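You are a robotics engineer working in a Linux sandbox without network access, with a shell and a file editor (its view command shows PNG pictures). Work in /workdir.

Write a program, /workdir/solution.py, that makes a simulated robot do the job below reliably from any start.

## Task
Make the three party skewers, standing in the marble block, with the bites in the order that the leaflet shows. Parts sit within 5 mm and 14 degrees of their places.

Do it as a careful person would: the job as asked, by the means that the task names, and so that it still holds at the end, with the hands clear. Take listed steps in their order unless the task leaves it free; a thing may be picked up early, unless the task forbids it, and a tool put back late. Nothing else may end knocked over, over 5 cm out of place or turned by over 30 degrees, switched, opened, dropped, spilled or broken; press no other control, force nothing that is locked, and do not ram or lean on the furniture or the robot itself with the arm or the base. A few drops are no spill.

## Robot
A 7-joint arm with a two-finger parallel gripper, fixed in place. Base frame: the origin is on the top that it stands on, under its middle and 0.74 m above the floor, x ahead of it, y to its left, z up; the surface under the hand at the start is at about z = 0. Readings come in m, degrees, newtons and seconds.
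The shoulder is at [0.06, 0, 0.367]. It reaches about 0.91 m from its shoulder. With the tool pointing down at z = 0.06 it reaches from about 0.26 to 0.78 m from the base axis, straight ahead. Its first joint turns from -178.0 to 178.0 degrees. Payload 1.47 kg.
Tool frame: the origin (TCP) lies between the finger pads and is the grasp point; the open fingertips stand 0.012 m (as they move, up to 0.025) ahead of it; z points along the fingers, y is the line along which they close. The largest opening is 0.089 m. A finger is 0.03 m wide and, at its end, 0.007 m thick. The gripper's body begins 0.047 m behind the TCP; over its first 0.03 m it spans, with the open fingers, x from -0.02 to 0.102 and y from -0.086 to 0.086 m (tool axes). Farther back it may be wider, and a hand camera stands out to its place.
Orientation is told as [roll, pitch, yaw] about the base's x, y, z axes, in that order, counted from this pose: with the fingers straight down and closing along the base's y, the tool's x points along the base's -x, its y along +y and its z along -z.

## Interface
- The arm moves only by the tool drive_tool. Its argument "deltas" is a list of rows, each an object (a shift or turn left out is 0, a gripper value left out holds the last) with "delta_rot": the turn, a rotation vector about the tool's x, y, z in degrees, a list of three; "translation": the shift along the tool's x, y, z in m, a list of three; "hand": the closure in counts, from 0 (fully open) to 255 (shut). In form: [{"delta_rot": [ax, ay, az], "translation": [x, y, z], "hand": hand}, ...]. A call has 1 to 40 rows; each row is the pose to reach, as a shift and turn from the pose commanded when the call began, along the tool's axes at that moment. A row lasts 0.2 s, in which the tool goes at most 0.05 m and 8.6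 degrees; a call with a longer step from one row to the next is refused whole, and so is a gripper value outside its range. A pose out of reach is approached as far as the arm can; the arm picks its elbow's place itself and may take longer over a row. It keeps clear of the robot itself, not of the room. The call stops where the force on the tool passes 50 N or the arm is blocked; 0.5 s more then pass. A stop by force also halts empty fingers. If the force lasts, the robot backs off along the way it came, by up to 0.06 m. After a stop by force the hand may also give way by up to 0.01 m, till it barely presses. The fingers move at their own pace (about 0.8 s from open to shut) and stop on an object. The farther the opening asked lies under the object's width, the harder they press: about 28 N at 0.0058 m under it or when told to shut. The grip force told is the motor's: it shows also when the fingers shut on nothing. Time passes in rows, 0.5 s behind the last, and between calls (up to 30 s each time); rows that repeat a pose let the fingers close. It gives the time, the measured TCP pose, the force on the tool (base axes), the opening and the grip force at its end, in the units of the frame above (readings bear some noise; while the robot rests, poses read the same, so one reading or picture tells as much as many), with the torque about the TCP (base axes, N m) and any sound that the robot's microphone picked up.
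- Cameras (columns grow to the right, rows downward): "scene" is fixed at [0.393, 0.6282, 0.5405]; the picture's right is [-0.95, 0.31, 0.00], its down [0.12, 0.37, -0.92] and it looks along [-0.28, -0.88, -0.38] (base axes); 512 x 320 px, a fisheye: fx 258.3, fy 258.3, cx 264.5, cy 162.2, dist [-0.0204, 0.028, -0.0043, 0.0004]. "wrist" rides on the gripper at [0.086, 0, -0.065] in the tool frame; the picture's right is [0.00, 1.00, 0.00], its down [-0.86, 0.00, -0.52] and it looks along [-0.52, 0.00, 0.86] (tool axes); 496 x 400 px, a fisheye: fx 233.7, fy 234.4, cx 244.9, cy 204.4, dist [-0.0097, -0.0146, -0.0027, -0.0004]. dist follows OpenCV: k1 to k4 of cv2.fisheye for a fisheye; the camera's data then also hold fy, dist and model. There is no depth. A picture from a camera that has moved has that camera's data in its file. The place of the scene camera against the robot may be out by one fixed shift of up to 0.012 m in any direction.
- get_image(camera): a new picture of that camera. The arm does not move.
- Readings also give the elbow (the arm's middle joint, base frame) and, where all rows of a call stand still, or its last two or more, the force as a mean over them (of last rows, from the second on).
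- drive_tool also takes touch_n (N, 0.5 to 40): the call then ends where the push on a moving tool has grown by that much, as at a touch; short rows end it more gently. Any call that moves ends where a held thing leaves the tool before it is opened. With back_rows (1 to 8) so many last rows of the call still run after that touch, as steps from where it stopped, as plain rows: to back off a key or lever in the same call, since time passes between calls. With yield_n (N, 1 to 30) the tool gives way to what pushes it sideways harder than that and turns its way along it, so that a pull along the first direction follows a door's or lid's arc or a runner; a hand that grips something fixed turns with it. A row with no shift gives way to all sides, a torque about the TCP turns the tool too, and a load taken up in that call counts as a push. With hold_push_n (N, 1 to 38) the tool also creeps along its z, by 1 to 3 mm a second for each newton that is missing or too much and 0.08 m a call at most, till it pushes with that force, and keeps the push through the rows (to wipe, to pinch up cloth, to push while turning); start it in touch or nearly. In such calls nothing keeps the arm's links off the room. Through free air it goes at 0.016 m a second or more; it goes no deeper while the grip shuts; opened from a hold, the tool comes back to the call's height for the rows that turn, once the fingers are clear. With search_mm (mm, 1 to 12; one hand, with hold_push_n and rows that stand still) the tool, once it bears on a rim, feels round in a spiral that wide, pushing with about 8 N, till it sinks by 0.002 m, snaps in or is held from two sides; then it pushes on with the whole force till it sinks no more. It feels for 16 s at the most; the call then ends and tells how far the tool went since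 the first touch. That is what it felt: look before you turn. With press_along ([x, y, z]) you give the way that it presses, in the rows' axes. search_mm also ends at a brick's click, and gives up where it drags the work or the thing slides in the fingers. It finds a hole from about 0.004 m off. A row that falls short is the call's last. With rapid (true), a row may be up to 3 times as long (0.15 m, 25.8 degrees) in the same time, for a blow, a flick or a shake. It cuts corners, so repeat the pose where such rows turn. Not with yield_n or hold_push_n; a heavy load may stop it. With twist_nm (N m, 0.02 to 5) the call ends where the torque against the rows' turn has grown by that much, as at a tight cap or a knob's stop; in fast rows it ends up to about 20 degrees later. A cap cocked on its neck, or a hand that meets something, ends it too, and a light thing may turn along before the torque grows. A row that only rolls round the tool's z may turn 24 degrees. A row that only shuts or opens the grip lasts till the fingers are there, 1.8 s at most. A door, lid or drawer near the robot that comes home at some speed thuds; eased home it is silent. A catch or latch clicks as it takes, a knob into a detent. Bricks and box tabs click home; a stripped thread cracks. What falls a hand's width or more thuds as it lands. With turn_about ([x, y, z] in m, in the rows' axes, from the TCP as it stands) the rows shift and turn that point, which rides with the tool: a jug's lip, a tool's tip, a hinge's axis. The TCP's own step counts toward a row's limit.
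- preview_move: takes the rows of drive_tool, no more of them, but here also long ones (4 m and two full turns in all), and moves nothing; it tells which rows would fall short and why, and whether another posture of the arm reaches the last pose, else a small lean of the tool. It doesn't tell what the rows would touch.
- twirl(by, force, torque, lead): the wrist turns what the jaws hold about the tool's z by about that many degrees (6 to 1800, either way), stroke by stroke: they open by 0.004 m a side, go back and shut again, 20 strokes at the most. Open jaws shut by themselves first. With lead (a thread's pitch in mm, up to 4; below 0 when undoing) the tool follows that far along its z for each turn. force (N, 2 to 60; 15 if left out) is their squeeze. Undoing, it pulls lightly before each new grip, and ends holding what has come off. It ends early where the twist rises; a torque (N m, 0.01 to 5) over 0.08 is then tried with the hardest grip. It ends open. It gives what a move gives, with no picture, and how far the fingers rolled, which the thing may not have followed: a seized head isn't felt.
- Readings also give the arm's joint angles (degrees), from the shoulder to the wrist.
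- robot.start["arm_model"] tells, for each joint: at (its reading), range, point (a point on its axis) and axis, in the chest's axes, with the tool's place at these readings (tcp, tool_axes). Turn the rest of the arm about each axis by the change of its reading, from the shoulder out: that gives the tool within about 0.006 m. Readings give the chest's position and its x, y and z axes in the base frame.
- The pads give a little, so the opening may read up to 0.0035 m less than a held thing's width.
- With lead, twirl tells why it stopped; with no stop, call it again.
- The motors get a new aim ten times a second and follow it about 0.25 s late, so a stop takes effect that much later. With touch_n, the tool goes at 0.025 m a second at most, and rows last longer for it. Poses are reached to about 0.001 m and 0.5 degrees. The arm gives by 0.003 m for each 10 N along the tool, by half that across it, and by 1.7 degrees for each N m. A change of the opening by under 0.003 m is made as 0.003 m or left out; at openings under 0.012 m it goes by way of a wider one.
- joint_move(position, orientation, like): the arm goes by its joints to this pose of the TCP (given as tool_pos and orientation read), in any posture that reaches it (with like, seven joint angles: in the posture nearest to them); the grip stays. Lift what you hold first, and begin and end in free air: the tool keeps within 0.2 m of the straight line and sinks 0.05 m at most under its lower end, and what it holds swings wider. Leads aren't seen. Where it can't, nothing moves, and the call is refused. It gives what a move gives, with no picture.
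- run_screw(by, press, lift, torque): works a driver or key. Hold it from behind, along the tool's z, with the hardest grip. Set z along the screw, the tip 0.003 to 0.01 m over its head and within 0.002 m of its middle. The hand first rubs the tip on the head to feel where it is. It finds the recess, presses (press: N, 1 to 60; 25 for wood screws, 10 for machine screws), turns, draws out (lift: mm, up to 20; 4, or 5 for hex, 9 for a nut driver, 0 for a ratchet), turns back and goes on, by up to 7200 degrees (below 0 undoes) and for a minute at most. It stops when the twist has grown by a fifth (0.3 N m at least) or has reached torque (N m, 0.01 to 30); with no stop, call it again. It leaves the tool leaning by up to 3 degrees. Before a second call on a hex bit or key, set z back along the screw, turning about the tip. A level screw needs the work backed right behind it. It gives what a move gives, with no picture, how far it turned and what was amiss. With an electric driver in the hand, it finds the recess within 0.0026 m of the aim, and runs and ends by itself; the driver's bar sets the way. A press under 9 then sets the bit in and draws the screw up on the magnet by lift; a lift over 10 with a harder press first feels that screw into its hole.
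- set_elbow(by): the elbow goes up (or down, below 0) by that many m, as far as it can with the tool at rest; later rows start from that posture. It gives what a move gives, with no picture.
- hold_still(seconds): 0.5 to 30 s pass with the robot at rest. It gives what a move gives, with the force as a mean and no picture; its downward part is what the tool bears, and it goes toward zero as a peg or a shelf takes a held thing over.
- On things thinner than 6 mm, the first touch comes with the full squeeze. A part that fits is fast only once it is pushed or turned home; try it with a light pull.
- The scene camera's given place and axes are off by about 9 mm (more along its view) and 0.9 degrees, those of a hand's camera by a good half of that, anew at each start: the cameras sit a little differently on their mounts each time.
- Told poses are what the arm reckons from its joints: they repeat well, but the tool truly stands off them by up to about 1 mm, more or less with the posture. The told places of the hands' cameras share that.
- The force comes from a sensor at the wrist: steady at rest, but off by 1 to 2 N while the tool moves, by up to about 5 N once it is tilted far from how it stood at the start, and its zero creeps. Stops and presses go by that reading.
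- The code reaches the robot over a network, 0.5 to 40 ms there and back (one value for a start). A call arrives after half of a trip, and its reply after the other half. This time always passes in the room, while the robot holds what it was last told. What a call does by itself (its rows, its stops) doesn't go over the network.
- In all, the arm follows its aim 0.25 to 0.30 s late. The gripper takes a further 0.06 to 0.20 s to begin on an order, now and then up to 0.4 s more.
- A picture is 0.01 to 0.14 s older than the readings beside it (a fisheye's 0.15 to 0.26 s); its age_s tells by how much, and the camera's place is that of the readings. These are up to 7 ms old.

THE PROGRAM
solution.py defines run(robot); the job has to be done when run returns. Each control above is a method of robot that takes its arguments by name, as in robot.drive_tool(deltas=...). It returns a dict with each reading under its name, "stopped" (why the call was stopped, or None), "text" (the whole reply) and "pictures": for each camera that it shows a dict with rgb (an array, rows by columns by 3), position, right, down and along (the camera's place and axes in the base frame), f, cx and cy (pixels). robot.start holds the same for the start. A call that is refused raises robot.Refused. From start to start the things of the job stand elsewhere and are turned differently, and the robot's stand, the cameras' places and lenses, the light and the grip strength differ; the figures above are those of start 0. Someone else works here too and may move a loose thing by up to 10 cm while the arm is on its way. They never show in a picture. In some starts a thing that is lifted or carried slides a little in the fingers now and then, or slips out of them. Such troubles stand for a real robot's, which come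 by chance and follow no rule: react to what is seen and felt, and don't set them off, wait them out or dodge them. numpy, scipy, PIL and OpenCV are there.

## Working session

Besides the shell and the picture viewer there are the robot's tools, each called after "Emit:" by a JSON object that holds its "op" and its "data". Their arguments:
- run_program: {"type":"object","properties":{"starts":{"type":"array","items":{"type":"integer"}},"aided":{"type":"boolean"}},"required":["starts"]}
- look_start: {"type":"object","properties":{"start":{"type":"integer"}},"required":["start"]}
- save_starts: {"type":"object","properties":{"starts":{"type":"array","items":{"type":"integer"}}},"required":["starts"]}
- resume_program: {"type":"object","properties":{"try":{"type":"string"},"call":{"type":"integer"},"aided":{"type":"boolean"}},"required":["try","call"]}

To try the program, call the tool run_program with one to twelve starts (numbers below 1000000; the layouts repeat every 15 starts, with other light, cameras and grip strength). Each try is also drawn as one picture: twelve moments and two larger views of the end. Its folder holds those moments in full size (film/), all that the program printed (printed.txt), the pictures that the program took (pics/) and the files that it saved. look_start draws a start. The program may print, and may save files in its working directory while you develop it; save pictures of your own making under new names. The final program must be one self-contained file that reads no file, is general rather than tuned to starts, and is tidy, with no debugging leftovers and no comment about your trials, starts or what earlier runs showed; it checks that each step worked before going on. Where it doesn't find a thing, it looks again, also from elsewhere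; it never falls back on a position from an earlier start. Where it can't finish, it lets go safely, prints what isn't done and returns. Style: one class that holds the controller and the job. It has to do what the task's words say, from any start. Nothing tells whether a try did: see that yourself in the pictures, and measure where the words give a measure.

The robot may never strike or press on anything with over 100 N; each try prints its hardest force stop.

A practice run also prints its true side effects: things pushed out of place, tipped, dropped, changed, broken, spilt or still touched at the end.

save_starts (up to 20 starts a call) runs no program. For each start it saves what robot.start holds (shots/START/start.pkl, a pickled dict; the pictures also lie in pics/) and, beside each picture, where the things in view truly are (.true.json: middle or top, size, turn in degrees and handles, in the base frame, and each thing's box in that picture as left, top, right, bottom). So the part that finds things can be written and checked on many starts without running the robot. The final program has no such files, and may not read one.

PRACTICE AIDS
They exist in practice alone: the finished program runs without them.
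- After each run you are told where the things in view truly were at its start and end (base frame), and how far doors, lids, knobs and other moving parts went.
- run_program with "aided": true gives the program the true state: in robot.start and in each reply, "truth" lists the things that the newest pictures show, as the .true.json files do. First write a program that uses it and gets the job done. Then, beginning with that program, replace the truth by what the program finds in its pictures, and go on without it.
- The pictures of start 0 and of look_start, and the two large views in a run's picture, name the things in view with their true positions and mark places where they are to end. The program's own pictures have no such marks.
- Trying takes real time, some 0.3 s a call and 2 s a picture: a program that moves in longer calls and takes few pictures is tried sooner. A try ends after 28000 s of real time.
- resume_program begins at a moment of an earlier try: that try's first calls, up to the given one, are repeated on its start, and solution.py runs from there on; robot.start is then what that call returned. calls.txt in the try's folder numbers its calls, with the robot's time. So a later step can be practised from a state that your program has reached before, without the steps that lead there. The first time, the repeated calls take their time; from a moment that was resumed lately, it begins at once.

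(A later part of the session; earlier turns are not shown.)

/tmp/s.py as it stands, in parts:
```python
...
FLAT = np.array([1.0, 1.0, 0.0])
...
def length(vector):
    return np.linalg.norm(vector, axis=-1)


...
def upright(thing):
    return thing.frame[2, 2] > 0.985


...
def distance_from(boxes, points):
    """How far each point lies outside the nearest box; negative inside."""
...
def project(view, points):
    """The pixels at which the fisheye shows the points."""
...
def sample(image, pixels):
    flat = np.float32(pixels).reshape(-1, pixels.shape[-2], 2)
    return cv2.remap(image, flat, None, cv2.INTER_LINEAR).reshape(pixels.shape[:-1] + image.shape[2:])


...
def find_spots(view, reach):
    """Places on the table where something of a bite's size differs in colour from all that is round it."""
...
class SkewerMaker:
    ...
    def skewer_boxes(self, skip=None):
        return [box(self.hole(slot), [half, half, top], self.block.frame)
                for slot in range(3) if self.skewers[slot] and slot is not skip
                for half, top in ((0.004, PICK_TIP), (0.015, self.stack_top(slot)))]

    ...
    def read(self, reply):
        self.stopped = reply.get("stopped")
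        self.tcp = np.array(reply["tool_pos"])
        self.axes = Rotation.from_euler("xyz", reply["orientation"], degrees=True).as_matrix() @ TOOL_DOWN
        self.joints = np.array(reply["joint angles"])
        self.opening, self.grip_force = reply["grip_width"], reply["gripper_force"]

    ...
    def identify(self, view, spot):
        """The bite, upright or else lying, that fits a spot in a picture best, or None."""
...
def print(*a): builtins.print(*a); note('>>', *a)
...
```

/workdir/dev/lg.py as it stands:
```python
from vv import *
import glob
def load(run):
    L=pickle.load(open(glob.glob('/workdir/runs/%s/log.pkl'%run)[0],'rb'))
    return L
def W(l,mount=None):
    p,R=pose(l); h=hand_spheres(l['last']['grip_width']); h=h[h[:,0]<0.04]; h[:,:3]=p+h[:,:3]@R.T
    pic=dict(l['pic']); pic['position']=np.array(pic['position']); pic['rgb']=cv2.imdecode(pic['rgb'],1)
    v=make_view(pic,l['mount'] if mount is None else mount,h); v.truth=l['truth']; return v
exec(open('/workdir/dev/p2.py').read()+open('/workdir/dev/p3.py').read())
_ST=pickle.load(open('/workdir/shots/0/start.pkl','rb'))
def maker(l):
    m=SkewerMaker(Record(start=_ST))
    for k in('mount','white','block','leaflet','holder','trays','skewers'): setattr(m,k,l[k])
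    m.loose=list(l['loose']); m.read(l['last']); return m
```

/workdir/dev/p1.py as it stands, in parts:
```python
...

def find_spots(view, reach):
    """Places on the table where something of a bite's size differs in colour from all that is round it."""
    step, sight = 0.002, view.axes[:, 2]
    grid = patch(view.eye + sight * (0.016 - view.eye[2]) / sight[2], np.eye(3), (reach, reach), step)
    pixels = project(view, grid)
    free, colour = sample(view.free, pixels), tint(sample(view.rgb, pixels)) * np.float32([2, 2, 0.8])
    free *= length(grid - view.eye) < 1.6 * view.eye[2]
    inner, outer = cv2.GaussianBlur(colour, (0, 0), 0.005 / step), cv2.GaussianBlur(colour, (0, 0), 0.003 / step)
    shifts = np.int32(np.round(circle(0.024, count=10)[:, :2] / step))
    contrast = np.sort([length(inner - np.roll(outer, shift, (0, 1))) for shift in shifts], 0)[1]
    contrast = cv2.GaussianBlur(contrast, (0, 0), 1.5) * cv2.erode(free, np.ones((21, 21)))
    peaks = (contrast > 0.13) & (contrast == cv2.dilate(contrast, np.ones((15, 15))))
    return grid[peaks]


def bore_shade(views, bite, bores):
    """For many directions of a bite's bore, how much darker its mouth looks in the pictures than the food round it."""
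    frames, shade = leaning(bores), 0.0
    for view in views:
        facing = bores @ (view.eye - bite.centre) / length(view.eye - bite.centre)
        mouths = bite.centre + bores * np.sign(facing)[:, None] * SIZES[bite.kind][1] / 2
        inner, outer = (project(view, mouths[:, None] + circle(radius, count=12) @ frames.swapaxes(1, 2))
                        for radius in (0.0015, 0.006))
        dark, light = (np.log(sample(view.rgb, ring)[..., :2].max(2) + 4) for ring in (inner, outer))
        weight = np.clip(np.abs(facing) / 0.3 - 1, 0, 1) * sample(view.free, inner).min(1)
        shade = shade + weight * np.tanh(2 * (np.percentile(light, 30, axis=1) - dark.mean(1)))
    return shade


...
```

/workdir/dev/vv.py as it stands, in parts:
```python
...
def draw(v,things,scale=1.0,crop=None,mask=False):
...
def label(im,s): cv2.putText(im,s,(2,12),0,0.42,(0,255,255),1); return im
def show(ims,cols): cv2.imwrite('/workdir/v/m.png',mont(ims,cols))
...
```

Emit:
{"op": "run_program", "data": {"starts": [1,8,20,27], "aided": true}}

```text
start 1: the program ran to its end; ended at 2224 s after 1241 calls; force stops 0; side effects: none; picture: runs/046_start1/film.png
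truly, at the start (base frame, m): marble block middle [0.276, -0.136, 0.016], turned -106.0 degrees; party pick middle [0.369, 0.192, 0.074], turned -85.0 degrees; cucumber chunk middle [0.204, 0.119, 0.012], turned -85.0 degrees; mozzarella pearl middle [0.237, -0.424, 0.015], turned -93.0 degrees; pierced tomato middle [0.234, -0.49, 0.016], turned -93.0 degrees; queen olive middle [0.241, -0.358, 0.015], turned -93.0 degrees; party pick middle [0.374, 0.132, 0.074], turned -85.0 degrees; salami chunk middle [0.21, 0.053, 0.012], turned -85.0 degrees; cheddar cube middle [0.199, 0.184, 0.014], turned -85.0 degrees; cucumber chunk middle [0.294, 0.06, 0.012], turned -85.0 degrees; pierced tomato middle [0.331, -0.363, 0.016], turned -93.0 degrees; party pick middle [0.378, 0.072, 0.074], turned -85.0 degrees; cheddar cube middle [0.289, 0.125, 0.014], turned -85.0 degrees; salami chunk middle [0.284, 0.191, 0.012], turned -85.0 degrees; mozzarella pearl middle [0.323, -0.495, 0.015], turned -93.0 degrees; queen olive middle [0.327, -0.429, 0.015], turned -93.0 degrees
truly, at the end (base frame, m): marble block middle [0.276, -0.136, 0.016], turned -106.0 degrees; party pick middle [0.257, -0.203, 0.078], turned -174.0 degrees; cucumber chunk middle [0.276, -0.136, 0.092], turned -131.0 degrees; mozzarella pearl middle [0.241, -0.164, 0.043], turned 142.0 degrees; pierced tomato middle [0.276, -0.136, 0.112], turned -19.0 degrees; queen olive middle [0.294, -0.068, 0.12], turned 2.0 degrees; party pick middle [0.277, -0.136, 0.078], turned -160.0 degrees; salami chunk middle [0.276, -0.136, 0.056], turned -175.0 degrees; cheddar cube middle [0.276, -0.136, 0.074], turned -109.0 degrees; cucumber chunk middle [0.296, -0.068, 0.056], turned -176.0 degrees; pierced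 tomato middle [0.295, -0.069, 0.098], turned -5.0 degrees; cheddar cube middle [0.257, -0.203, 0.058], turned -104.0 degrees; salami chunk middle [0.257, -0.203, 0.076], turned 156.0 degrees; mozzarella pearl middle [0.296, -0.068, 0.075], turned -2.0 degrees; queen olive middle [0.327, -0.429, 0.015], turned -93.0 degrees; party skewers leaflet middle [0.57, -0.147, 0.133], turned -92.0 degrees
Setback: no mozzarella is in sight
Setback: no mozzarella is in sight
Setback: the mozzarella lay too close to the skewers
Setback: the mozzarella cannot be reached
Setback: no mozzarella is in sight
Setback: no mozzarella is in sight
Setback: no mozzarella is in sight
Setback: the mozzarella cannot be reached
Setback: no mozzarella is in sight
Setback: no mozzarella is in sight
Setback: no mozzarella is in sight
Setback: the mozzarella cannot be reached
Setback: the olive lay too close to the skewers
Setback: the olive lay too close to the skewers
Skewer 1: cucumber, mozzarella, tomato, olive
Skewer 2: salami, cheddar, cucumber, tomato
Skewer 3: not done, it lacks mozzarella, olive

start 8: the program ran to its end; ended at 827 s after 550 calls; force stops 0; side effects: none; picture: runs/046_start8/film.png
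truly, at the start (base frame, m): marble block middle [0.286, 0.146, 0.016], turned -114.0 degrees; party pick middle [0.362, 0.495, 0.074], turned -84.0 degrees; cucumber chunk middle [0.2, 0.416, 0.012], turned -84.0 degrees; mozzarella pearl middle [0.241, -0.127, 0.015], turned -85.0 degrees; pierced tomato middle [0.247, -0.193, 0.016], turned -85.0 degrees; queen olive middle [0.235, -0.061, 0.015], turned -85.0 degrees; party pick middle [0.368, 0.435, 0.074], turned -84.0 degrees; salami chunk middle [0.207, 0.351, 0.012], turned -84.0 degrees; cheddar cube middle [0.192, 0.482, 0.014], turned -84.0 degrees; cucumber chunk middle [0.291, 0.36, 0.012], turned -84.0 degrees; pierced tomato middle [0.325, -0.053, 0.016], turned -85.0 degrees; party pick middle [0.375, 0.376, 0.074], turned -84.0 degrees; cheddar cube middle [0.284, 0.426, 0.014], turned -84.0 degrees; salami chunk middle [0.277, 0.492, 0.012], turned -84.0 degrees; mozzarella pearl middle [0.336, -0.185, 0.015], turned -85.0 degrees; queen olive middle [0.331, -0.119, 0.015], turned -85.0 degrees
truly, at the end (base frame, m): marble block middle [0.283, 0.146, 0.016], turned -113.0 degrees; party pick middle [0.256, 0.082, 0.078], turned -58.0 degrees; cucumber chunk middle [0.283, 0.147, 0.092], turned -106.0 degrees; mozzarella pearl middle [0.31, 0.211, 0.075], turned -31.0 degrees; pierced tomato middle [0.284, 0.147, 0.112], turned -35.0 degrees; queen olive middle [0.31, 0.212, 0.12], turned -46.0 degrees; party pick middle [0.283, 0.146, 0.078], turned -59.0 degrees; salami chunk middle [0.284, 0.146, 0.056], turned 4.0 degrees; cheddar cube middle [0.284, 0.146, 0.074], turned -114.0 degrees; cucumber chunk middle [0.31, 0.21, 0.056], turned -122.0 degrees; pierced tomato middle [0.311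, 0.211, 0.098], turned -16.0 degrees; cheddar cube middle [0.257, 0.082, 0.058], turned 129.0 degrees; salami chunk middle [0.255, 0.082, 0.076], turned 132.0 degrees; mozzarella pearl middle [0.256, 0.082, 0.095], turned -33.0 degrees; queen olive middle [0.257, 0.082, 0.117], turned -33.0 degrees; party skewers leaflet middle [0.556, 0.147, 0.133], turned -92.0 degrees
Setback: the cucumber is not where it was
Setback: the salami lay too close to the skewers
Setback: the cheddar lay too close to the skewers
Skewer 1: cucumber, mozzarella, tomato, olive
Skewer 2: salami, cheddar, cucumber, tomato
Skewer 3: cheddar, salami, mozzarella, olive

start 20: the program ran to its end; ended at 1962 s after 1238 calls; force stops 0; side effects: none; picture: runs/046_start20/film.png
truly, at the start (base frame, m): marble block middle [0.471, -0.07, 0.016], turned -44.0 degrees; party pick middle [0.317, 0.216, 0.074], turned -41.0 degrees; cucumber chunk middle [0.249, 0.049, 0.012], turned -41.0 degrees; mozzarella pearl middle [0.636, -0.289, 0.015], turned -42.0 degrees; pierced tomato middle [0.685, -0.333, 0.016], turned -42.0 degrees; queen olive middle [0.587, -0.245, 0.015], turned -42.0 degrees; party pick middle [0.362, 0.177, 0.074], turned -41.0 degrees; salami chunk middle [0.298, 0.006, 0.012], turned -41.0 degrees; cheddar cube middle [0.2, 0.093, 0.014], turned -41.0 degrees; cucumber chunk middle [0.355, 0.069, 0.012], turned -41.0 degrees; pierced tomato middle [0.648, -0.178, 0.016], turned -42.0 degrees; party pick middle [0.407, 0.137, 0.074], turned -41.0 degrees; cheddar cube middle [0.305, 0.113, 0.014], turned -41.0 degrees; salami chunk middle [0.256, 0.157, 0.012], turned -41.0 degrees; mozzarella pearl middle [0.746, -0.266, 0.015], turned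 -42.0 degrees; queen olive middle [0.697, -0.222, 0.015], turned -42.0 degrees
truly, at the end (base frame, m): marble block middle [0.471, -0.07, 0.016], turned -44.0 degrees; cucumber chunk middle [0.416, -0.275, 0.015], turned 133.0 degrees; mozzarella pearl middle [0.42, -0.022, 0.075], turned -134.0 degrees; pierced tomato middle [0.483, -0.083, 0.044], turned -136.0 degrees; queen olive middle [0.42, -0.021, 0.12], turned -51.0 degrees; party pick middle [0.501, -0.109, 0.05], turned -62.0 degrees; salami chunk middle [0.51, -0.092, 0.047], turned -179.0 degrees; cheddar cube middle [0.501, -0.108, 0.049], turned 154.0 degrees; cucumber chunk middle [0.421, -0.021, 0.056], turned 39.0 degrees; pierced tomato middle [0.42, -0.021, 0.098], turned -98.0 degrees; party pick middle [0.42, -0.021, 0.078], turned -93.0 degrees; cheddar cube middle [0.522, -0.119, 0.058], turned 64.0 degrees; salami chunk middle [0.521, -0.12, 0.076], turned -101.0 degrees; mozzarella pearl middle [0.521, -0.12, 0.095], turned -101.0 degrees; queen olive middle [0.521, -0.12, 0.117], turned -66.0 degrees; pick tray middle [0.296, 0.102, 0.009], turned -41.0 degrees
Setback: the fingers touched something on the way to the cheddar
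Setback: the cheddar is not where it was
Setback: the arm fell short
Setback: the olive is not where it was
Setback: the tomato is not on its seat
Setback: the tomato cannot be reached
Setback: no tomato is in sight
Setback: the tomato lay too close to the skewers
Setback: the tomato lay too close to the skewers
Setback: the tomato lay too close to the skewers
Setback: the tomato lay too close to the skewers
Setback: the tomato lay too close to the skewers
Setback: the tomato lay too close to the skewers
Setback: the tomato lay too close to the skewers
Setback: the tomato lay too close to the skewers
Setback: the tomato lay too close to the skewers
Skewer 1: cucumber, mozzarella, tomato, olive
Skewer 2: not done, it lacks tomato
Skewer 3: cheddar, salami, mozzarella, olive

start 27: the program ran to its end; ended at 2946 s after 1673 calls; force stops 0; side effects: none; picture: runs/046_start27/film.png
truly, at the start (base frame, m): marble block middle [0.279, -0.334, 0.016], turned -102.0 degrees; party pick middle [0.401, -0.035, 0.074], turned -90.0 degrees; cucumber chunk middle [0.231, -0.095, 0.012], turned -90.0 degrees; mozzarella pearl middle [0.243, -0.626, 0.015], turned -85.0 degrees; queen olive middle [0.237, -0.56, 0.015], turned -85.0 degrees; party pick middle [0.401, -0.095, 0.074], turned -90.0 degrees; salami chunk middle [0.231, -0.161, 0.012], turned -90.0 degrees; cheddar cube middle [0.231, -0.029, 0.014], turned -90.0 degrees; cucumber chunk middle [0.316, -0.161, 0.012], turned -90.0 degrees; pierced tomato middle [0.327, -0.552, 0.016], turned -85.0 degrees; party pick middle [0.401, -0.155, 0.074], turned -90.0 degrees; cheddar cube middle [0.316, -0.095, 0.014], turned -90.0 degrees; salami chunk middle [0.316, -0.029, 0.012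], turned -90.0 degrees; mozzarella pearl middle [0.338, -0.684, 0.015], turned -85.0 degrees; queen olive middle [0.333, -0.618, 0.015], turned -85.0 degrees; pick tray middle [0.301, -0.095, 0.009], turned -90.0 degrees
truly, at the end (base frame, m): marble block middle [0.28, -0.334, 0.016], turned -102.0 degrees; party pick middle [0.266, -0.402, 0.078], turned -120.0 degrees; cucumber chunk middle [0.281, -0.334, 0.092], turned -73.0 degrees; mozzarella pearl middle [0.295, -0.265, 0.075], turned -156.0 degrees; pierced tomato middle [0.28, -0.334, 0.112], turned 173.0 degrees; queen olive middle [0.294, -0.266, 0.12], turned 172.0 degrees; party pick middle [0.223, -0.351, 0.029], turned 53.0 degrees; salami chunk middle [0.282, -0.329, 0.04], turned 105.0 degrees; cheddar cube middle [0.281, -0.334, 0.074], turned -101.0 degrees; cucumber chunk middle [0.294, -0.265, 0.056], turned -132.0 degrees; pierced tomato middle [0.294, -0.265, 0.098], turned -155.0 degrees; party pick middle [0.294, -0.265, 0.078], turned -150.0 degrees; cheddar cube middle [0.266, -0.402, 0.063], turned -107.0 degrees; salami chunk middle [0.28, -0.333, 0.056], turned -57.0 degrees; mozzarella pearl middle [0.338, -0.684, 0.015], turned -85.0 degrees; queen olive middle [0.333, -0.618, 0.015], turned -85.0 degrees
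Setback: the cheddar is not where it was
Setback: there is no free way
Setback: there is no free way
Setback: the salami lay too close to the skewers
Setback: the salami lay too close to the skewers
Setback: the salami is not on its seat
Setback: no salami is in sight
Setback: no salami is in sight
Setback: no salami is in sight
Setback: no salami is in sight
Setback: no salami is in sight
Setback: the arm does not get there
Setback: no salami is in sight
Setback: no salami is in sight
Setback: no salami is in sight
Setback: no salami is in sight
Setback: no salami is in sight
Setback: no salami is in sight
Skewer 1: cucumber, mozzarella, tomato, olive
Skewer 2: salami, cheddar, cucumber, tomato
Skewer 3: not done, it lacks salami, mozzarella, olive
```

```bash
cd /workdir/runs; for s in 20 27; do echo == $s; grep -n "PUT\|PUSH\|ONBLOCK\|Setback\|STEP\|!! [0-9]" 046_start$s/out.txt | grep -v "left the tool" | sed 's/  */ /g; s/array//g; s/the force on the tool changed by//' | cut -c1-170 | head -75; done
```

```text
== 20
42: !! 51 86.7 stopped in row 13:  [0.0, -20.0, -148.1] [0.03, -0.02, -0.01] [] [0.4265, -0.0452, 0.0621] [0.0, -0.2, 0.2] 0.0292 7.0
43: PUT salami -49 -17 [ 0.4227 -0.0472 0.04 ]
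55: !! 67 110.8 stopped in row 14:  [0.1, 30.1, 166.9] [0.01, 0.02, -0.01] [] [0.4857, -0.1043, 0.0632] [0.2, -0.1, 0.8] 0.0189 4.4
56: PUT olive 39 -13 [ 0.4895 -0.1046 0.0425]
57:STEP pick 0 0
72: !! 90 144.4 stopped in row 18:  [-0.1, 0.1, 47.2] [0.02, 0.04, 0.01] [] [0.4197, -0.0194, 0.1347] [-0.2, 0.3, 0.5] 0.0041 26.1
77:STEP pick 1 0
92: !! 118 185.4 stopped in row 19:  [0.0, -0.1, 47.1] [0.01, 0.01, 0.01] [] [0.4697, -0.0687, 0.1347] [0.0, 0.0, 0.5] 0.0041 25.7
97:STEP pick 2 0
112: !! 145 221.0 stopped in row 18:  [0.1, 0.0, 46.9] [0.02, -0.04, 0.01] [] [0.5201, -0.117, 0.134] [0.0, 0.2, 0.5] 0.0036 25.4
117:STEP cucumber 0 0
135:STEP salami 1 0
138: ONBLOCK salami [-48.6 -15.2 40. ]
153:STEP cheddar 2 0
167: !! 233 360.4 stopped in row 23:  [0.1, 29.9, 47.3] [0.02, -0.03, 0.01] [] [0.5243, -0.1133, 0.0783] [-0.2, -0.2, 0.0] 0.0228 8.1
172:STEP mozzarella 0 0
185: !! 261 401.7 stopped in row 20:  [-0.1, 30.1, 62.0] [0.02, 0.0, 0.01] [] [0.4199, -0.0181, 0.0971] [0.2, -0.2, 0.7] 0.0248 5.5
190:STEP cheddar 1 0
197: !! 279 431.1 stopped in row 10:  [0.0, -30.2, 139.2] [0.0, 0.05, 0.02] [] [0.2077, 0.0859, 0.0475] [0.1, -0.4, 1.6] 0.0367 0.3
198:>> Setback: the fingers touched something on the way to the cheddar
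199:STEP cheddar 1 1
203:>> Setback: the cheddar is not where it was
204:STEP cheddar 1 2
221:STEP salami 2 0
238:STEP tomato 0 0
255:STEP cucumber 1 0
272:STEP mozzarella 2 0
285: !! 410 624.9 stopped in row 16:  [0.0, 29.8, 32.1] [0.02, 0.01, 0.01] [] [0.5238, -0.1148, 0.1158] [0.1, 0.0, 0.4] 0.0257 9.4
290:STEP olive 0 0
297: ONBLOCK olive [ 41. -12.9 42.5]
299: PUSH olive [ 41. -12.9 42.5] (([ 0. , -17.6, 0. ]), 'rise', ([-0. , 35.3, 48.5]))
301:>> Setback: the arm fell short
302:STEP olive 0 1
311:>> Setback: the olive is not where it was
312:STEP olive 0 2
341:STEP tomato 1 0
364:>> Setback: the tomato is not on its seat
365:STEP tomato 1 1
389: ONBLOCK tomato [17.8 -1.9 44.1]
391: PUSH tomato [17.8 -1.9 44.1] None
392:>> Setback: the tomato cannot be reached
393:STEP tomato 1 2
423:>> Setback: no tomato is in sight
424:STEP tomato 1 3
459: ONBLOCK tomato [17.5 -1.9 44.6]
461: PUSH tomato [17.5 -1.9 44.6] (([ 0. , -28.6, 0. ]), 'rise', ([ 0., 30., 52.]))
466: !! 792 1213.5 stopped in row 14:  [-30.0, 0.2, -43.0] [-0.05, 0.05, 0.02] [] [0.5242, -0.0629, 0.067] [0.1, 0.1, 0.5] 0.0 22.6
467:>> Setback: the tomato lay too close to the skewers
468:STEP tomato 1 4
476: ONBLOCK tomato [16.9 -1.1 44.3]
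478: PUSH tomato [16.9 -1.1 44.3] (([ -0. , -29.4, 0. ]), 'rise', ([ 0., 30., 52.]))
483: !! 822 1262.6 stopped in row 14:  [-30.0, -0.3, -43.2] [-0.02, 0.01, 0.02] [] [0.5247, -0.0612, 0.0664] [0.2, 0.4, 0.8] 0.0 22.6
484:>> Setback: the tomato lay too close to the skewers
485:STEP tomato 1 5
494: ONBLOCK tomato [17.2 -1.7 44.7]
496: PUSH tomato [17.2 -1.7 44.7] (([ 0. , 32.2, 0. ]), 'rise', ([ -0., -30., 52.]))
501: !! 855 1320.4 stopped in row 14:  [-30.1, 0.2, 136.9] [0.0, 0.09, 0.05] [] [0.4651, -0.1242, 0.0641] [0.7, 0.1, 0.9] 0.0 23.3
502:>> Setback: the tomato lay too close to the skewers
503:STEP tomato 1 6
511: ONBLOCK tomato [17.1 -1.3 44.6]
513: PUSH tomato [17.1 -1.3 44.6] (([-0. , 31.8, 0. ]), 'rise', ([ -0., -30., 52.]))
518: !! 886 1368.4 stopped in row 4:  a [-29.9, 0.1, 137.0] [-0.02, 0.08, 0.02] [] [0.471, -0.1193, 0.0607] [0.5, 0.2, 0.3] 0.0 21.5
519:>> Setback: the tomato lay too close to the skewers
520:STEP tomato 1 7
553: ONBLOCK tomato [17.3 -1.5 44.3]
555: PUSH tomato [17.3 -1.5 44.3] (([ 0., -29., 0.]), 'rise', ([-0., 30., 52.]))
560: !! 966 1507.2 stopped in row 13:  [-30.0, -0.3, -42.8] [0.02, 0.03, 0.0] [] [0.5244, -0.061, 0.067] [0.3, 0.5, 0.9] 0.0 22.4
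561:>> Setback: the tomato lay too close to the skewers
562:STEP tomato 1 8
570: ONBLOCK tomato [18.1 -1.4 44. ]
572: PUSH tomato [18.1 -1.4 44. ] (([ 0. , 31.9, 0. ]), 'rise', ([ 0., -30., 52.]))
577: !! 1000 1561.3 stopped in row 5:  a [-30.4, 0.1, 137.3] [-0.04, 0.09, 0.04] [] [0.4728, -0.1163, 0.0604] [-0.1, 0.4, 0.8] 0.0 21.8
578:>> Setback: the tomato lay too close to the skewers
579:STEP tomato 1 9
587: ONBLOCK tomato [17.7 -1.6 44. ]
== 27
37:>> Setback: the cheddar is not where it was
45:>> Setback: there is no free way
49:>> Setback: there is no free way
61: PUT salami 35 16 [ 0.2864 -0.3715 0.04 ]
62:STEP pick 0 0
77: !! 99 154.5 stopped in row 19:  [0.1, 0.1, -11.9] [0.01, -0.07, 0.02] [] [0.2935, -0.2662, 0.1352] [-0.1, 0.3, 0.4] 0.0039 26.0
82:STEP pick 1 0
97: !! 127 188.7 stopped in row 18:  [0.1, 0.0, -11.9] [0.0, -0.07, 0.01] [] [0.2784, -0.3343, 0.1345] [-0.2, 0.1, 0.7] 0.0039 25.1
102:STEP pick 2 0
117: !! 155 223.2 stopped in row 19:  [0.2, 0.0, -11.8] [-0.08, -0.05, 0.02] [] [0.2646, -0.4026, 0.1349] [0.2, 0.4, 0.1] 0.0035 25.5
122:STEP cucumber 0 0
139:STEP salami 1 0
145: ONBLOCK salami [35.4 16.4 40. ]
147: PUSH salami [35.4 16.4 40. ] (([-0. , 14.1, 0. ]), 'rise', ([ 0. , 35.3, 48.5]))
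152: !! 206 297.5 stopped in row 5:  a [36.3, -0.2, 78.6] [0.09, 0.11, 0.08] [] [0.2892, -0.3717, 0.0957] [-1.3, -0.2, 0.6] 0.0035 25.1
153:>> Setback: the salami lay too close to the skewers
154:STEP salami 1 1
157: ONBLOCK salami [35.3 18.6 40. ]
159: PUSH salami [35.3 18.6 40. ] (([ 0. , 11.9, 0. ]), 'rise', ([ 0. , 35.3, 48.5]))
164: !! 219 322.6 stopped in row 8:  a [36.0, 0.0, 77.9] [-0.01, 0.01, -0.01] [] [0.2828, -0.3712, 0.06] [-0.2, 0.1, -0.1] 0.0 22.4
165:>> Setback: the salami lay too close to the skewers
166:STEP salami 1 2
169: ONBLOCK salami [36.1 36.5 40. ]
191:>> Setback: the salami is not on its seat
192:STEP salami 1 3
310:STEP cheddar 2 0
324: !! 478 798.5 stopped in row 23:  [0.1, -30.1, 168.2] [0.04, -0.01, -0.02] [] [0.2699, -0.404, 0.0832] [-0.5, 0.1, 1.7] 0.0226 6.3
329:STEP mozzarella 0 0
342: !! 504 833.8 stopped in row 20:  [-0.1, 29.9, 3.3] [-0.01, -0.07, 0.01] [] [0.2972, -0.2653, 0.0954] [-0.6, 0.1, 0.5] 0.0257 5.4
347:STEP cheddar 1 0
364:STEP salami 2 0
400:>> Setback: no salami is in sight
401:STEP salami 2 1
432:>> Setback: no salami is in sight
433:STEP salami 2 2
454:>> Setback: no salami is in sight
455:STEP salami 2 3
530:>> Setback: no salami is in sight
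531:STEP salami 2 4
554:>> Setback: no salami is in sight
555:STEP salami 2 5
571:>> Setback: the arm does not get there
572:STEP salami 2 6
594:>> Setback: no salami is in sight
595:STEP salami 2 7
664:>> Setback: no salami is in sight
665:STEP salami 2 8
690:>> Setback: no salami is in sight
691:STEP salami 2 9
718:>> Setback: no salami is in sight
719:STEP salami 2 10
740:>> Setback: no salami is in sight
741:STEP salami 2 11
816:>> Setback: no salami is in sight
817:STEP tomato 0 0
830: !! 1574 2824.0 stopped in row 16:  [0.2, 29.9, 3.4] [0.1, 0.1, -0.04] [] [0.2972, -0.2661, 0.1166] [-0.2, -1.0, -0.2] 0.0246 4.0
835:STEP cucumber 1 0
852:STEP olive 0 0
865: !! 1629 2900.1 stopped in row 11:  [0.1, 29.9, 3.2] [0.04, 0.09, -0.01] [] [0.2971, -0.2662, 0.1397] [-0.4, -0.5, -0.6] 0.0195 5.7
870:STEP tomato 1 0
883: !! 1657 2935.5 stopped in row 13:  [0.1, 30.0, -11.8] [0.0, 0.08, 0.01] [] [0.2821, -0.3354, 0.1316] [-0.4, -0.2, -0.6] 0.0261 6.2
```

View /workdir/runs/046_start27/film.png

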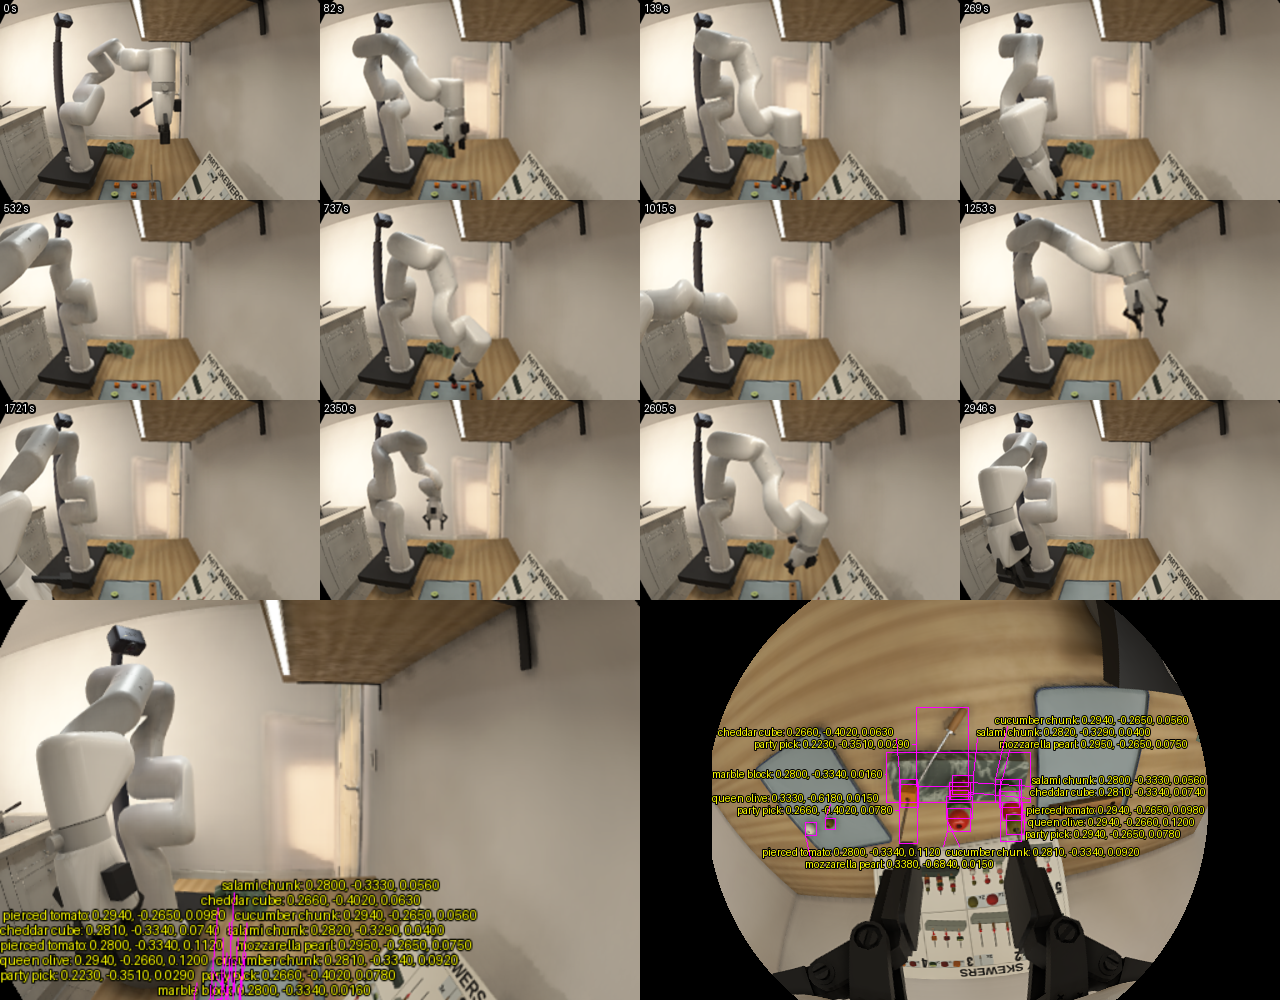

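```bash
cd /workdir/runs; sed -n '28,61p' 046_start27/out.txt | grep -v "fit \|new " | sed 's/  */ /g; s/array//g' | cut -c1-170; for s in 1 8; do echo == $s; grep -n "PUT\|PUSH\|ONBLOCK\|!! [0-9].*\[-\?[23][0-9]\.[0-9], " 046_start$s/out.txt | grep -v "left the tool" | sed 's/  */ /g; s/array//g; s/the force on the tool changed by//' | cut -c1-170 | head -30; done; sed -n '190,204p' 046_start20/out.txt | sed 's/  */ /g; s/array//g' | cut -c1-190
```

```text
 look 12 inspect_bite call 43 t 61.0 J [-16. -1. 2. 158. -18. 36. 152.]
 inspected 1 cheddar [ 0.3159 -0.0955 0.014 ] like 0.76 sup 0.79 lean 0 err [-0.1 -0.5 0. ] 0 shade 0.99
 plan cheddar [ 0.3159 -0.0955 0.014 ] (30, 'lean 30', ([-7. , 0. , 20.2]), 6.3)
 look 13 take call 48 t 73.4 J [ -42. 14. 2. 148. 33. 43. -159.]
>> Setback: the cheddar is not where it was
 look 14 sightings call 52 t 77.3 J [ -33. -22. 0. 156. 20. 58. -135.]
 doubt mozzarella [ 0.4823 -0.1622 0.014 ] like 0.31 sup 0.41 lean 90 err [239.3 463.8 -1. ] 0
 doubt olive [ 0.2954 -0.248 0.0425] like 0.22 sup 0.46 lean 0 err [ 58.4 312. 27.5] 0
 look 15 inspect_bite call 57 t 85.5 J [ -7. -6. -1. 166. 0. 20. -158.]
 inspected 1 cheddar [ 0.3586 -0.0467 0.014 ] like 0.77 sup 0.80 lean 0 err [-0.4 -0.7 0. ] 0 shade 0.99
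 plan cheddar [ 0.3586 -0.0467 0.014 ] (-30, 'lean -30', ([ 7. , 0. , 20.2]), 17.3)
>> Setback: there is no free way
 look 16 inspect_bite call 63 t 95.3 J [ -29. 4. -6. 159. 62. 40. -153.]
 inspected 1 cheddar [ 0.3587 -0.047 0.014 ] like 0.77 sup 0.81 lean 0 err [-0.3 -1. 0. ] 0 shade 0.98
 plan cheddar [ 0.3587 -0.047 0.014 ] (-30, 'lean -30', ([ 7. , 0. , 20.2]), 19.3)
>> Setback: there is no free way
 look 17 inspect_bite call 67 t 101.8 J [ -65. -2. 2. 162. 34. 40. -153.]
 inspected 1 salami [ 0.2312 -0.1612 0.012 ] like 0.82 sup 0.86 lean 0 err [ 0.2 -0.2 0. ] 0 shade 0.95
 plan salami [ 0.2312 -0.1612 0.012 ] (-20, 'lean -20', ([ 4.8, 0. , 22.1]), 5.7)
 look 18 take call 71 t 109.6 J [-54. 5. 1. 158. 21. 35. 17.]
 look 19 take call 74 t 114.0 J [-54. 18. 6. 158. 32. 22. 10.]
 grip 0.0267 0.03 7.8
 SET DOWN
 PUT salami 35 16 [ 0.2864 -0.3715 0.04 ]
== 1
46: PUT olive -38 17 [ 0.3029 -0.1038 0.0425]
60: PUT mozzarella 37 -7 [ 0.2607 -0.1694 0.043 ]
381: ONBLOCK mozzarella [36.7 -6.2 43. ]
383: PUSH mozzarella [36.7 -6.2 43. ] (([ 0. , -24.3, 0. ]), 'rise', ([ 0. , 35.3, 48.5]))
412: ONBLOCK mozzarella [ 36.1 -27.8 43. ]
414: PUSH mozzarella [ 36.1 -27.8 43. ] None
531: ONBLOCK mozzarella [ 35.7 -27.3 43. ]
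533: PUSH mozzarella [ 35.7 -27.3 43. ] None
652: ONBLOCK mozzarella [ 35.6 -27.3 43. ]
654: PUSH mozzarella [ 35.6 -27.3 43. ] None
659: ONBLOCK olive [-36.6 16.6 42.5]
661: PUSH olive [-36.6 16.6 42.5] (([-0. , 13.9, 0. ]), 'rise', ([-0. , 24.4, 54.8]))
667: !! 1147 2105.1 stopped in row 14:  [-24.0, 0.1, -105.4] [-0.02, -0.15, -0.02] [] [0.281, -0.1009, 0.0609] [-0.9, 0.1, 0.5] 0.0 23.1
676: ONBLOCK olive [-36.7 17.5 42.5]
678: PUSH olive [-36.7 17.5 42.5] (([-0., 13., 0.]), 'rise', ([-0. , 24.4, 54.8]))
687: ONBLOCK olive [-36.5 35.2 42.5]
== 8
46: PUT cheddar -37 17 [0.3157 0.1736 0.042 ]
58: PUT salami 40 5 [0.2741 0.1084 0.04 ]
154: ONBLOCK salami [38. 3.4 40. ]
156: PUSH salami [38. 3.4 40. ] (([ -0. , -33.9, 0. ]), 'rise', ([ 0. , 35.3, 48.5]))
167: ONBLOCK salami [ 39.9 -28.6 40. ]
185: ONBLOCK cheddar [-38. 11.6 42. ]
187: PUSH cheddar [-38. 11.6 42. ] (([-0. , 18.9, 0. ]), 'rise', ([ -0. , -35.3, 48.5]))
196: ONBLOCK cheddar [-37.8 28.7 42. ]
STEP cheddar 1 0
 look 60 inspect_bite call 274 t 418.9 J [ 12. -11. -2. 171. 23. 42. -160.]
 inspected 1 cheddar [0.1995 0.0932 0.014 ] like 0.78 sup 0.80 lean 0 err [-0.5 0.2 0. ] 0 shade 0.99
 plan cheddar [0.1995 0.0932 0.014 ] (-30, 'lean -30', ([ 7. , 0. , 20.2]), 7.5)
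 look 61 take call 278 t 428.1 J [ 2. 1. 3. 168. 36. 38. 13.]
 fit confirm cheddar 2 sup 0.79 shift [-0.6 0.5 0. ] err [-1.1 0.7 0. ] 0
 fit confirm cheddar 1 sup 0.82 shift [-0.4 0.5 0. ] err [-1.5 1.2 0. ] 0
 !! 279 431.1 stopped in row 10: the force on the tool changed by [0.0, -30.2, 139.2] [0.0, 0.05, 0.02] [] [0.2077, 0.0859, 0.0475] [0.1, -0.4, 1.6] 0.0367 0.3
>> Setback: the fingers touched something on the way to the cheddar
STEP cheddar 1 1
 look 62 inspect_bite call 283 t 437.8 J [ 13. -11. -2. 170. 24. 42. -160.]
 new cheddar [0.1749 0.0751 0.014 ] like 0.75 sup 0.80 lean 0 err [-0.1 0.1 0. ] 0
 inspected None cheddar [0.1989 0.0937 0.014 ] like 0.78 sup 0.80 lean 0 err [23.9 18.7 0. ] 0
>> Setback: the cheddar is not where it was
STEP cheddar 1 2
```

```bash
cd /workdir/dev; cat > t_s3.py <<'EOF'
from lg import *
NM={'cheddar cube':'cheddar','salami chunk':'salami','cucumber chunk':'cucumber','pierced tomato':'tomato','mozzarella pearl':'mozzarella','queen olive':'olive'}
ims=[]
for run in sys.argv[1:]:
    L=load(run)
    for i,l in enumerate(L):
        if l['tag'] not in('sightings',) or l['holder'] is None: continue
        v=None
        for t in l['truth']:
            if t['name'] in NM and 0.036<t['centre'][2]<0.05:
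                v=v or W(l); m=maker(l); c=np.array(t['centre']); k=NM[t['name']]
                if k!='mozzarella' or length((c-v.eye)*FLAT)>0.2 or sample(v.free,project(v,c[None]))[0]<0.5: continue
                hid=distance_from(m.skewer_boxes(),np.linspace(c,v.eye,80)).min()
                spots=find_spots(v,0.25); sight=(c-v.eye); on=v.eye+sight*(0.016-v.eye[2])/sight[2]; d=length(spots-on); f=m.identify(v,on)
                print(i,'d=%.2f hid %.0f'%(length(sight),hid*1000),'spot %.0f'%(d.min()*1000),f and (f.kind,round(float(f.likeness),2),bool(upright(f))))
                if len(ims)<18: ims.append(label(draw(v,[Record(kind=k,centre=c,frame=np.eye(3))],2.5,96),str(i)))
show(ims,6)
EOF
python t_s3.py 046_start1 | head -50
```

```text
54 d=0.29 hid 7 spot 36 ('mozzarella', 0.6, True)
55 d=0.30 hid 17 spot 42 ('mozzarella', 0.61, True)
56 d=0.33 hid 9 spot 32 ('mozzarella', 0.52, True)
60 d=0.30 hid 18 spot 41 ('mozzarella', 0.62, True)
63 d=0.33 hid 2 spot 28 ('mozzarella', 0.37, True)
107 d=0.27 hid 17 spot 30 ('mozzarella', 0.46, True)
108 d=0.28 hid 18 spot 30 ('mozzarella', 0.53, True)
109 d=0.31 hid 13 spot 40 ('mozzarella', 0.6, True)
125 d=0.27 hid 17 spot 30 ('mozzarella', 0.47, True)
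126 d=0.29 hid 17 spot 30 ('mozzarella', 0.61, True)
127 d=0.29 hid 16 spot 39 ('mozzarella', 0.59, True)
145 d=0.21 hid -1 spot 4 ('cucumber', 0.2, True)
146 d=0.21 hid 18 spot 2 ('mozzarella', 0.66, True)
155 d=0.29 hid 11 spot 5 ('mozzarella', 0.59, True)
157 d=0.21 hid 9 spot 3 ('mozzarella', 0.6, True)
158 d=0.19 hid 23 spot 6 ('mozzarella', 0.5, True)
159 d=0.25 hid 18 spot 4 ('mozzarella', 0.47, True)
160 d=0.26 hid 23 spot 4 ('mozzarella', 0.32, True)
176 d=0.28 hid 17 spot 6 ('mozzarella', 0.58, True)
177 d=0.29 hid 23 spot 25 ('mozzarella', 0.45, True)
178 d=0.29 hid 14 spot 44 ('mozzarella', 0.5, True)
195 d=0.19 hid 19 spot 6 ('mozzarella', 0.58, True)
196 d=0.21 hid 23 spot 3 ('mozzarella', 0.63, True)
197 d=0.22 hid 7 spot 3 ('mozzarella', 0.42, True)
220 d=0.27 hid 23 spot 6 ('mozzarella', 0.52, True)
221 d=0.28 hid 17 spot 5 ('mozzarella', 0.61, True)
223 d=0.19 hid 19 spot 7 ('mozzarella', 0.57, True)
224 d=0.20 hid 23 spot 5 ('mozzarella', 0.44, True)
241 d=0.28 hid 15 spot 6 ('mozzarella', 0.54, True)
242 d=0.28 hid 19 spot 6 ('mozzarella', 0.5, True)
243 d=0.30 hid 18 spot 4 ('mozzarella', 0.5, True)
259 d=0.21 hid 2 spot 6 ('mozzarella', 0.4, True)
260 d=0.20 hid 23 spot 5 ('mozzarella', 0.48, True)
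261 d=0.25 hid -5 spot 11 ('cucumber', 0.18, False)
284 d=0.28 hid 14 spot 5 ('mozzarella', 0.56, True)
```

View /workdir/v/m.png

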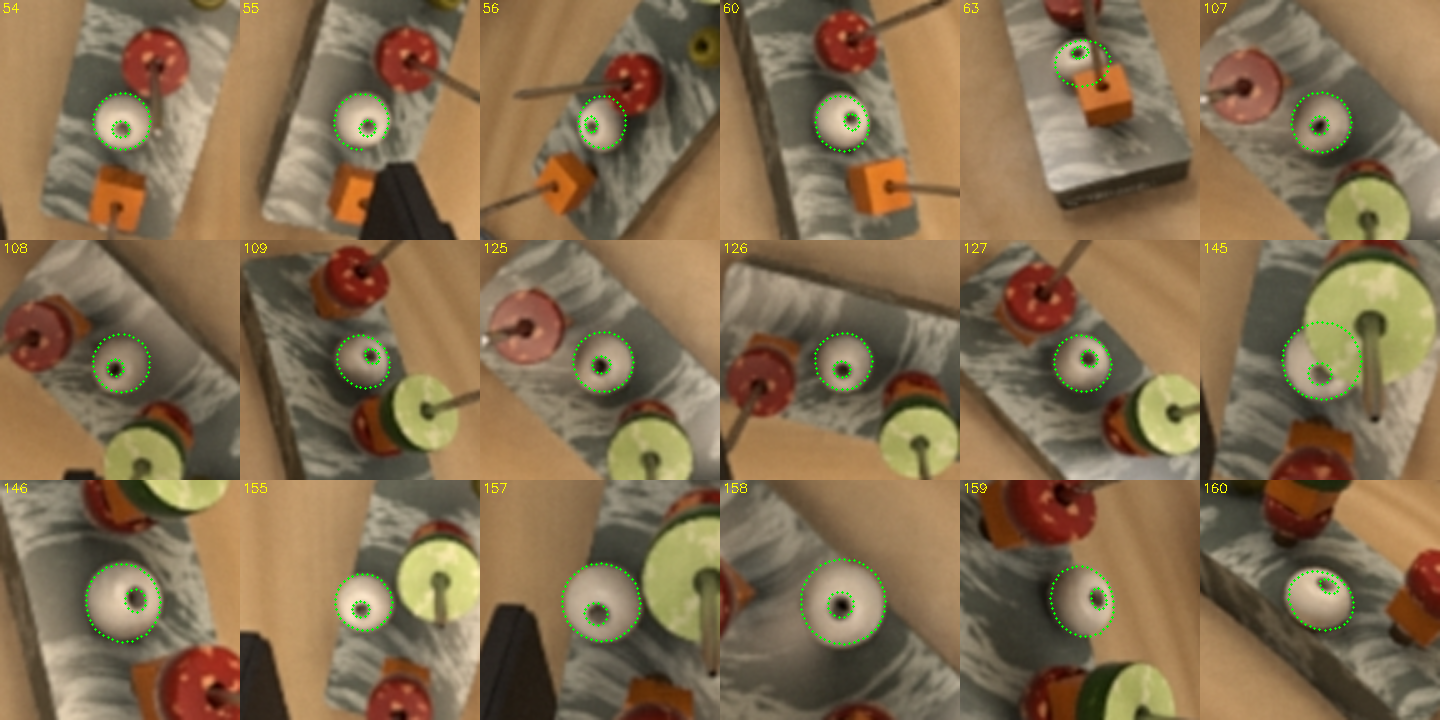

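```bash
cd /workdir/dev; cat > t_s4.py <<'EOF'
from lg import *
src=open('p1.py').read(); a=src.index('def find_spots'); fs=src[a:src.index('def bore_shade')]
L=load('046_start1'); R={}
for w in (15,11,9,7,5):
    exec(fs.replace('(15, 15)','(%d, %d)'%(w,w))); ds=[];n=[]
    for i in (54,55,56,60,107,108,109,125,126,127,177,178):
        l=L[i]; v=R[i]=R.get(i) or W(l); c=[np.array(t['centre']) for t in l['truth'] if 'mozz' in t['name'] and 0.036<t['centre'][2]<0.05][0]
        spots=find_spots(v,0.25); sight=(c-v.eye); on=v.eye+sight*(0.016-v.eye[2])/sight[2]; ds.append(int(1000*length(spots-on).min())); n.append(len(spots))
    print(w,ds,np.mean(n))
EOF
python t_s4.py
```

```text
15 [35, 41, 32, 41, 30, 29, 39, 30, 30, 39, 24, 44] 43.0
11 [2, 30, 32, 3, 30, 29, 13, 30, 3, 1, 24, 4] 57.916666666666664
9 [2, 30, 15, 3, 26, 7, 1, 26, 3, 1, 24, 4] 70.08333333333333
7 [2, 30, 4, 3, 6, 7, 1, 6, 3, 1, 5, 4] 82.75
5 [2, 24, 4, 3, 6, 7, 1, 6, 3, 1, 5, 4] 94.58333333333333
```

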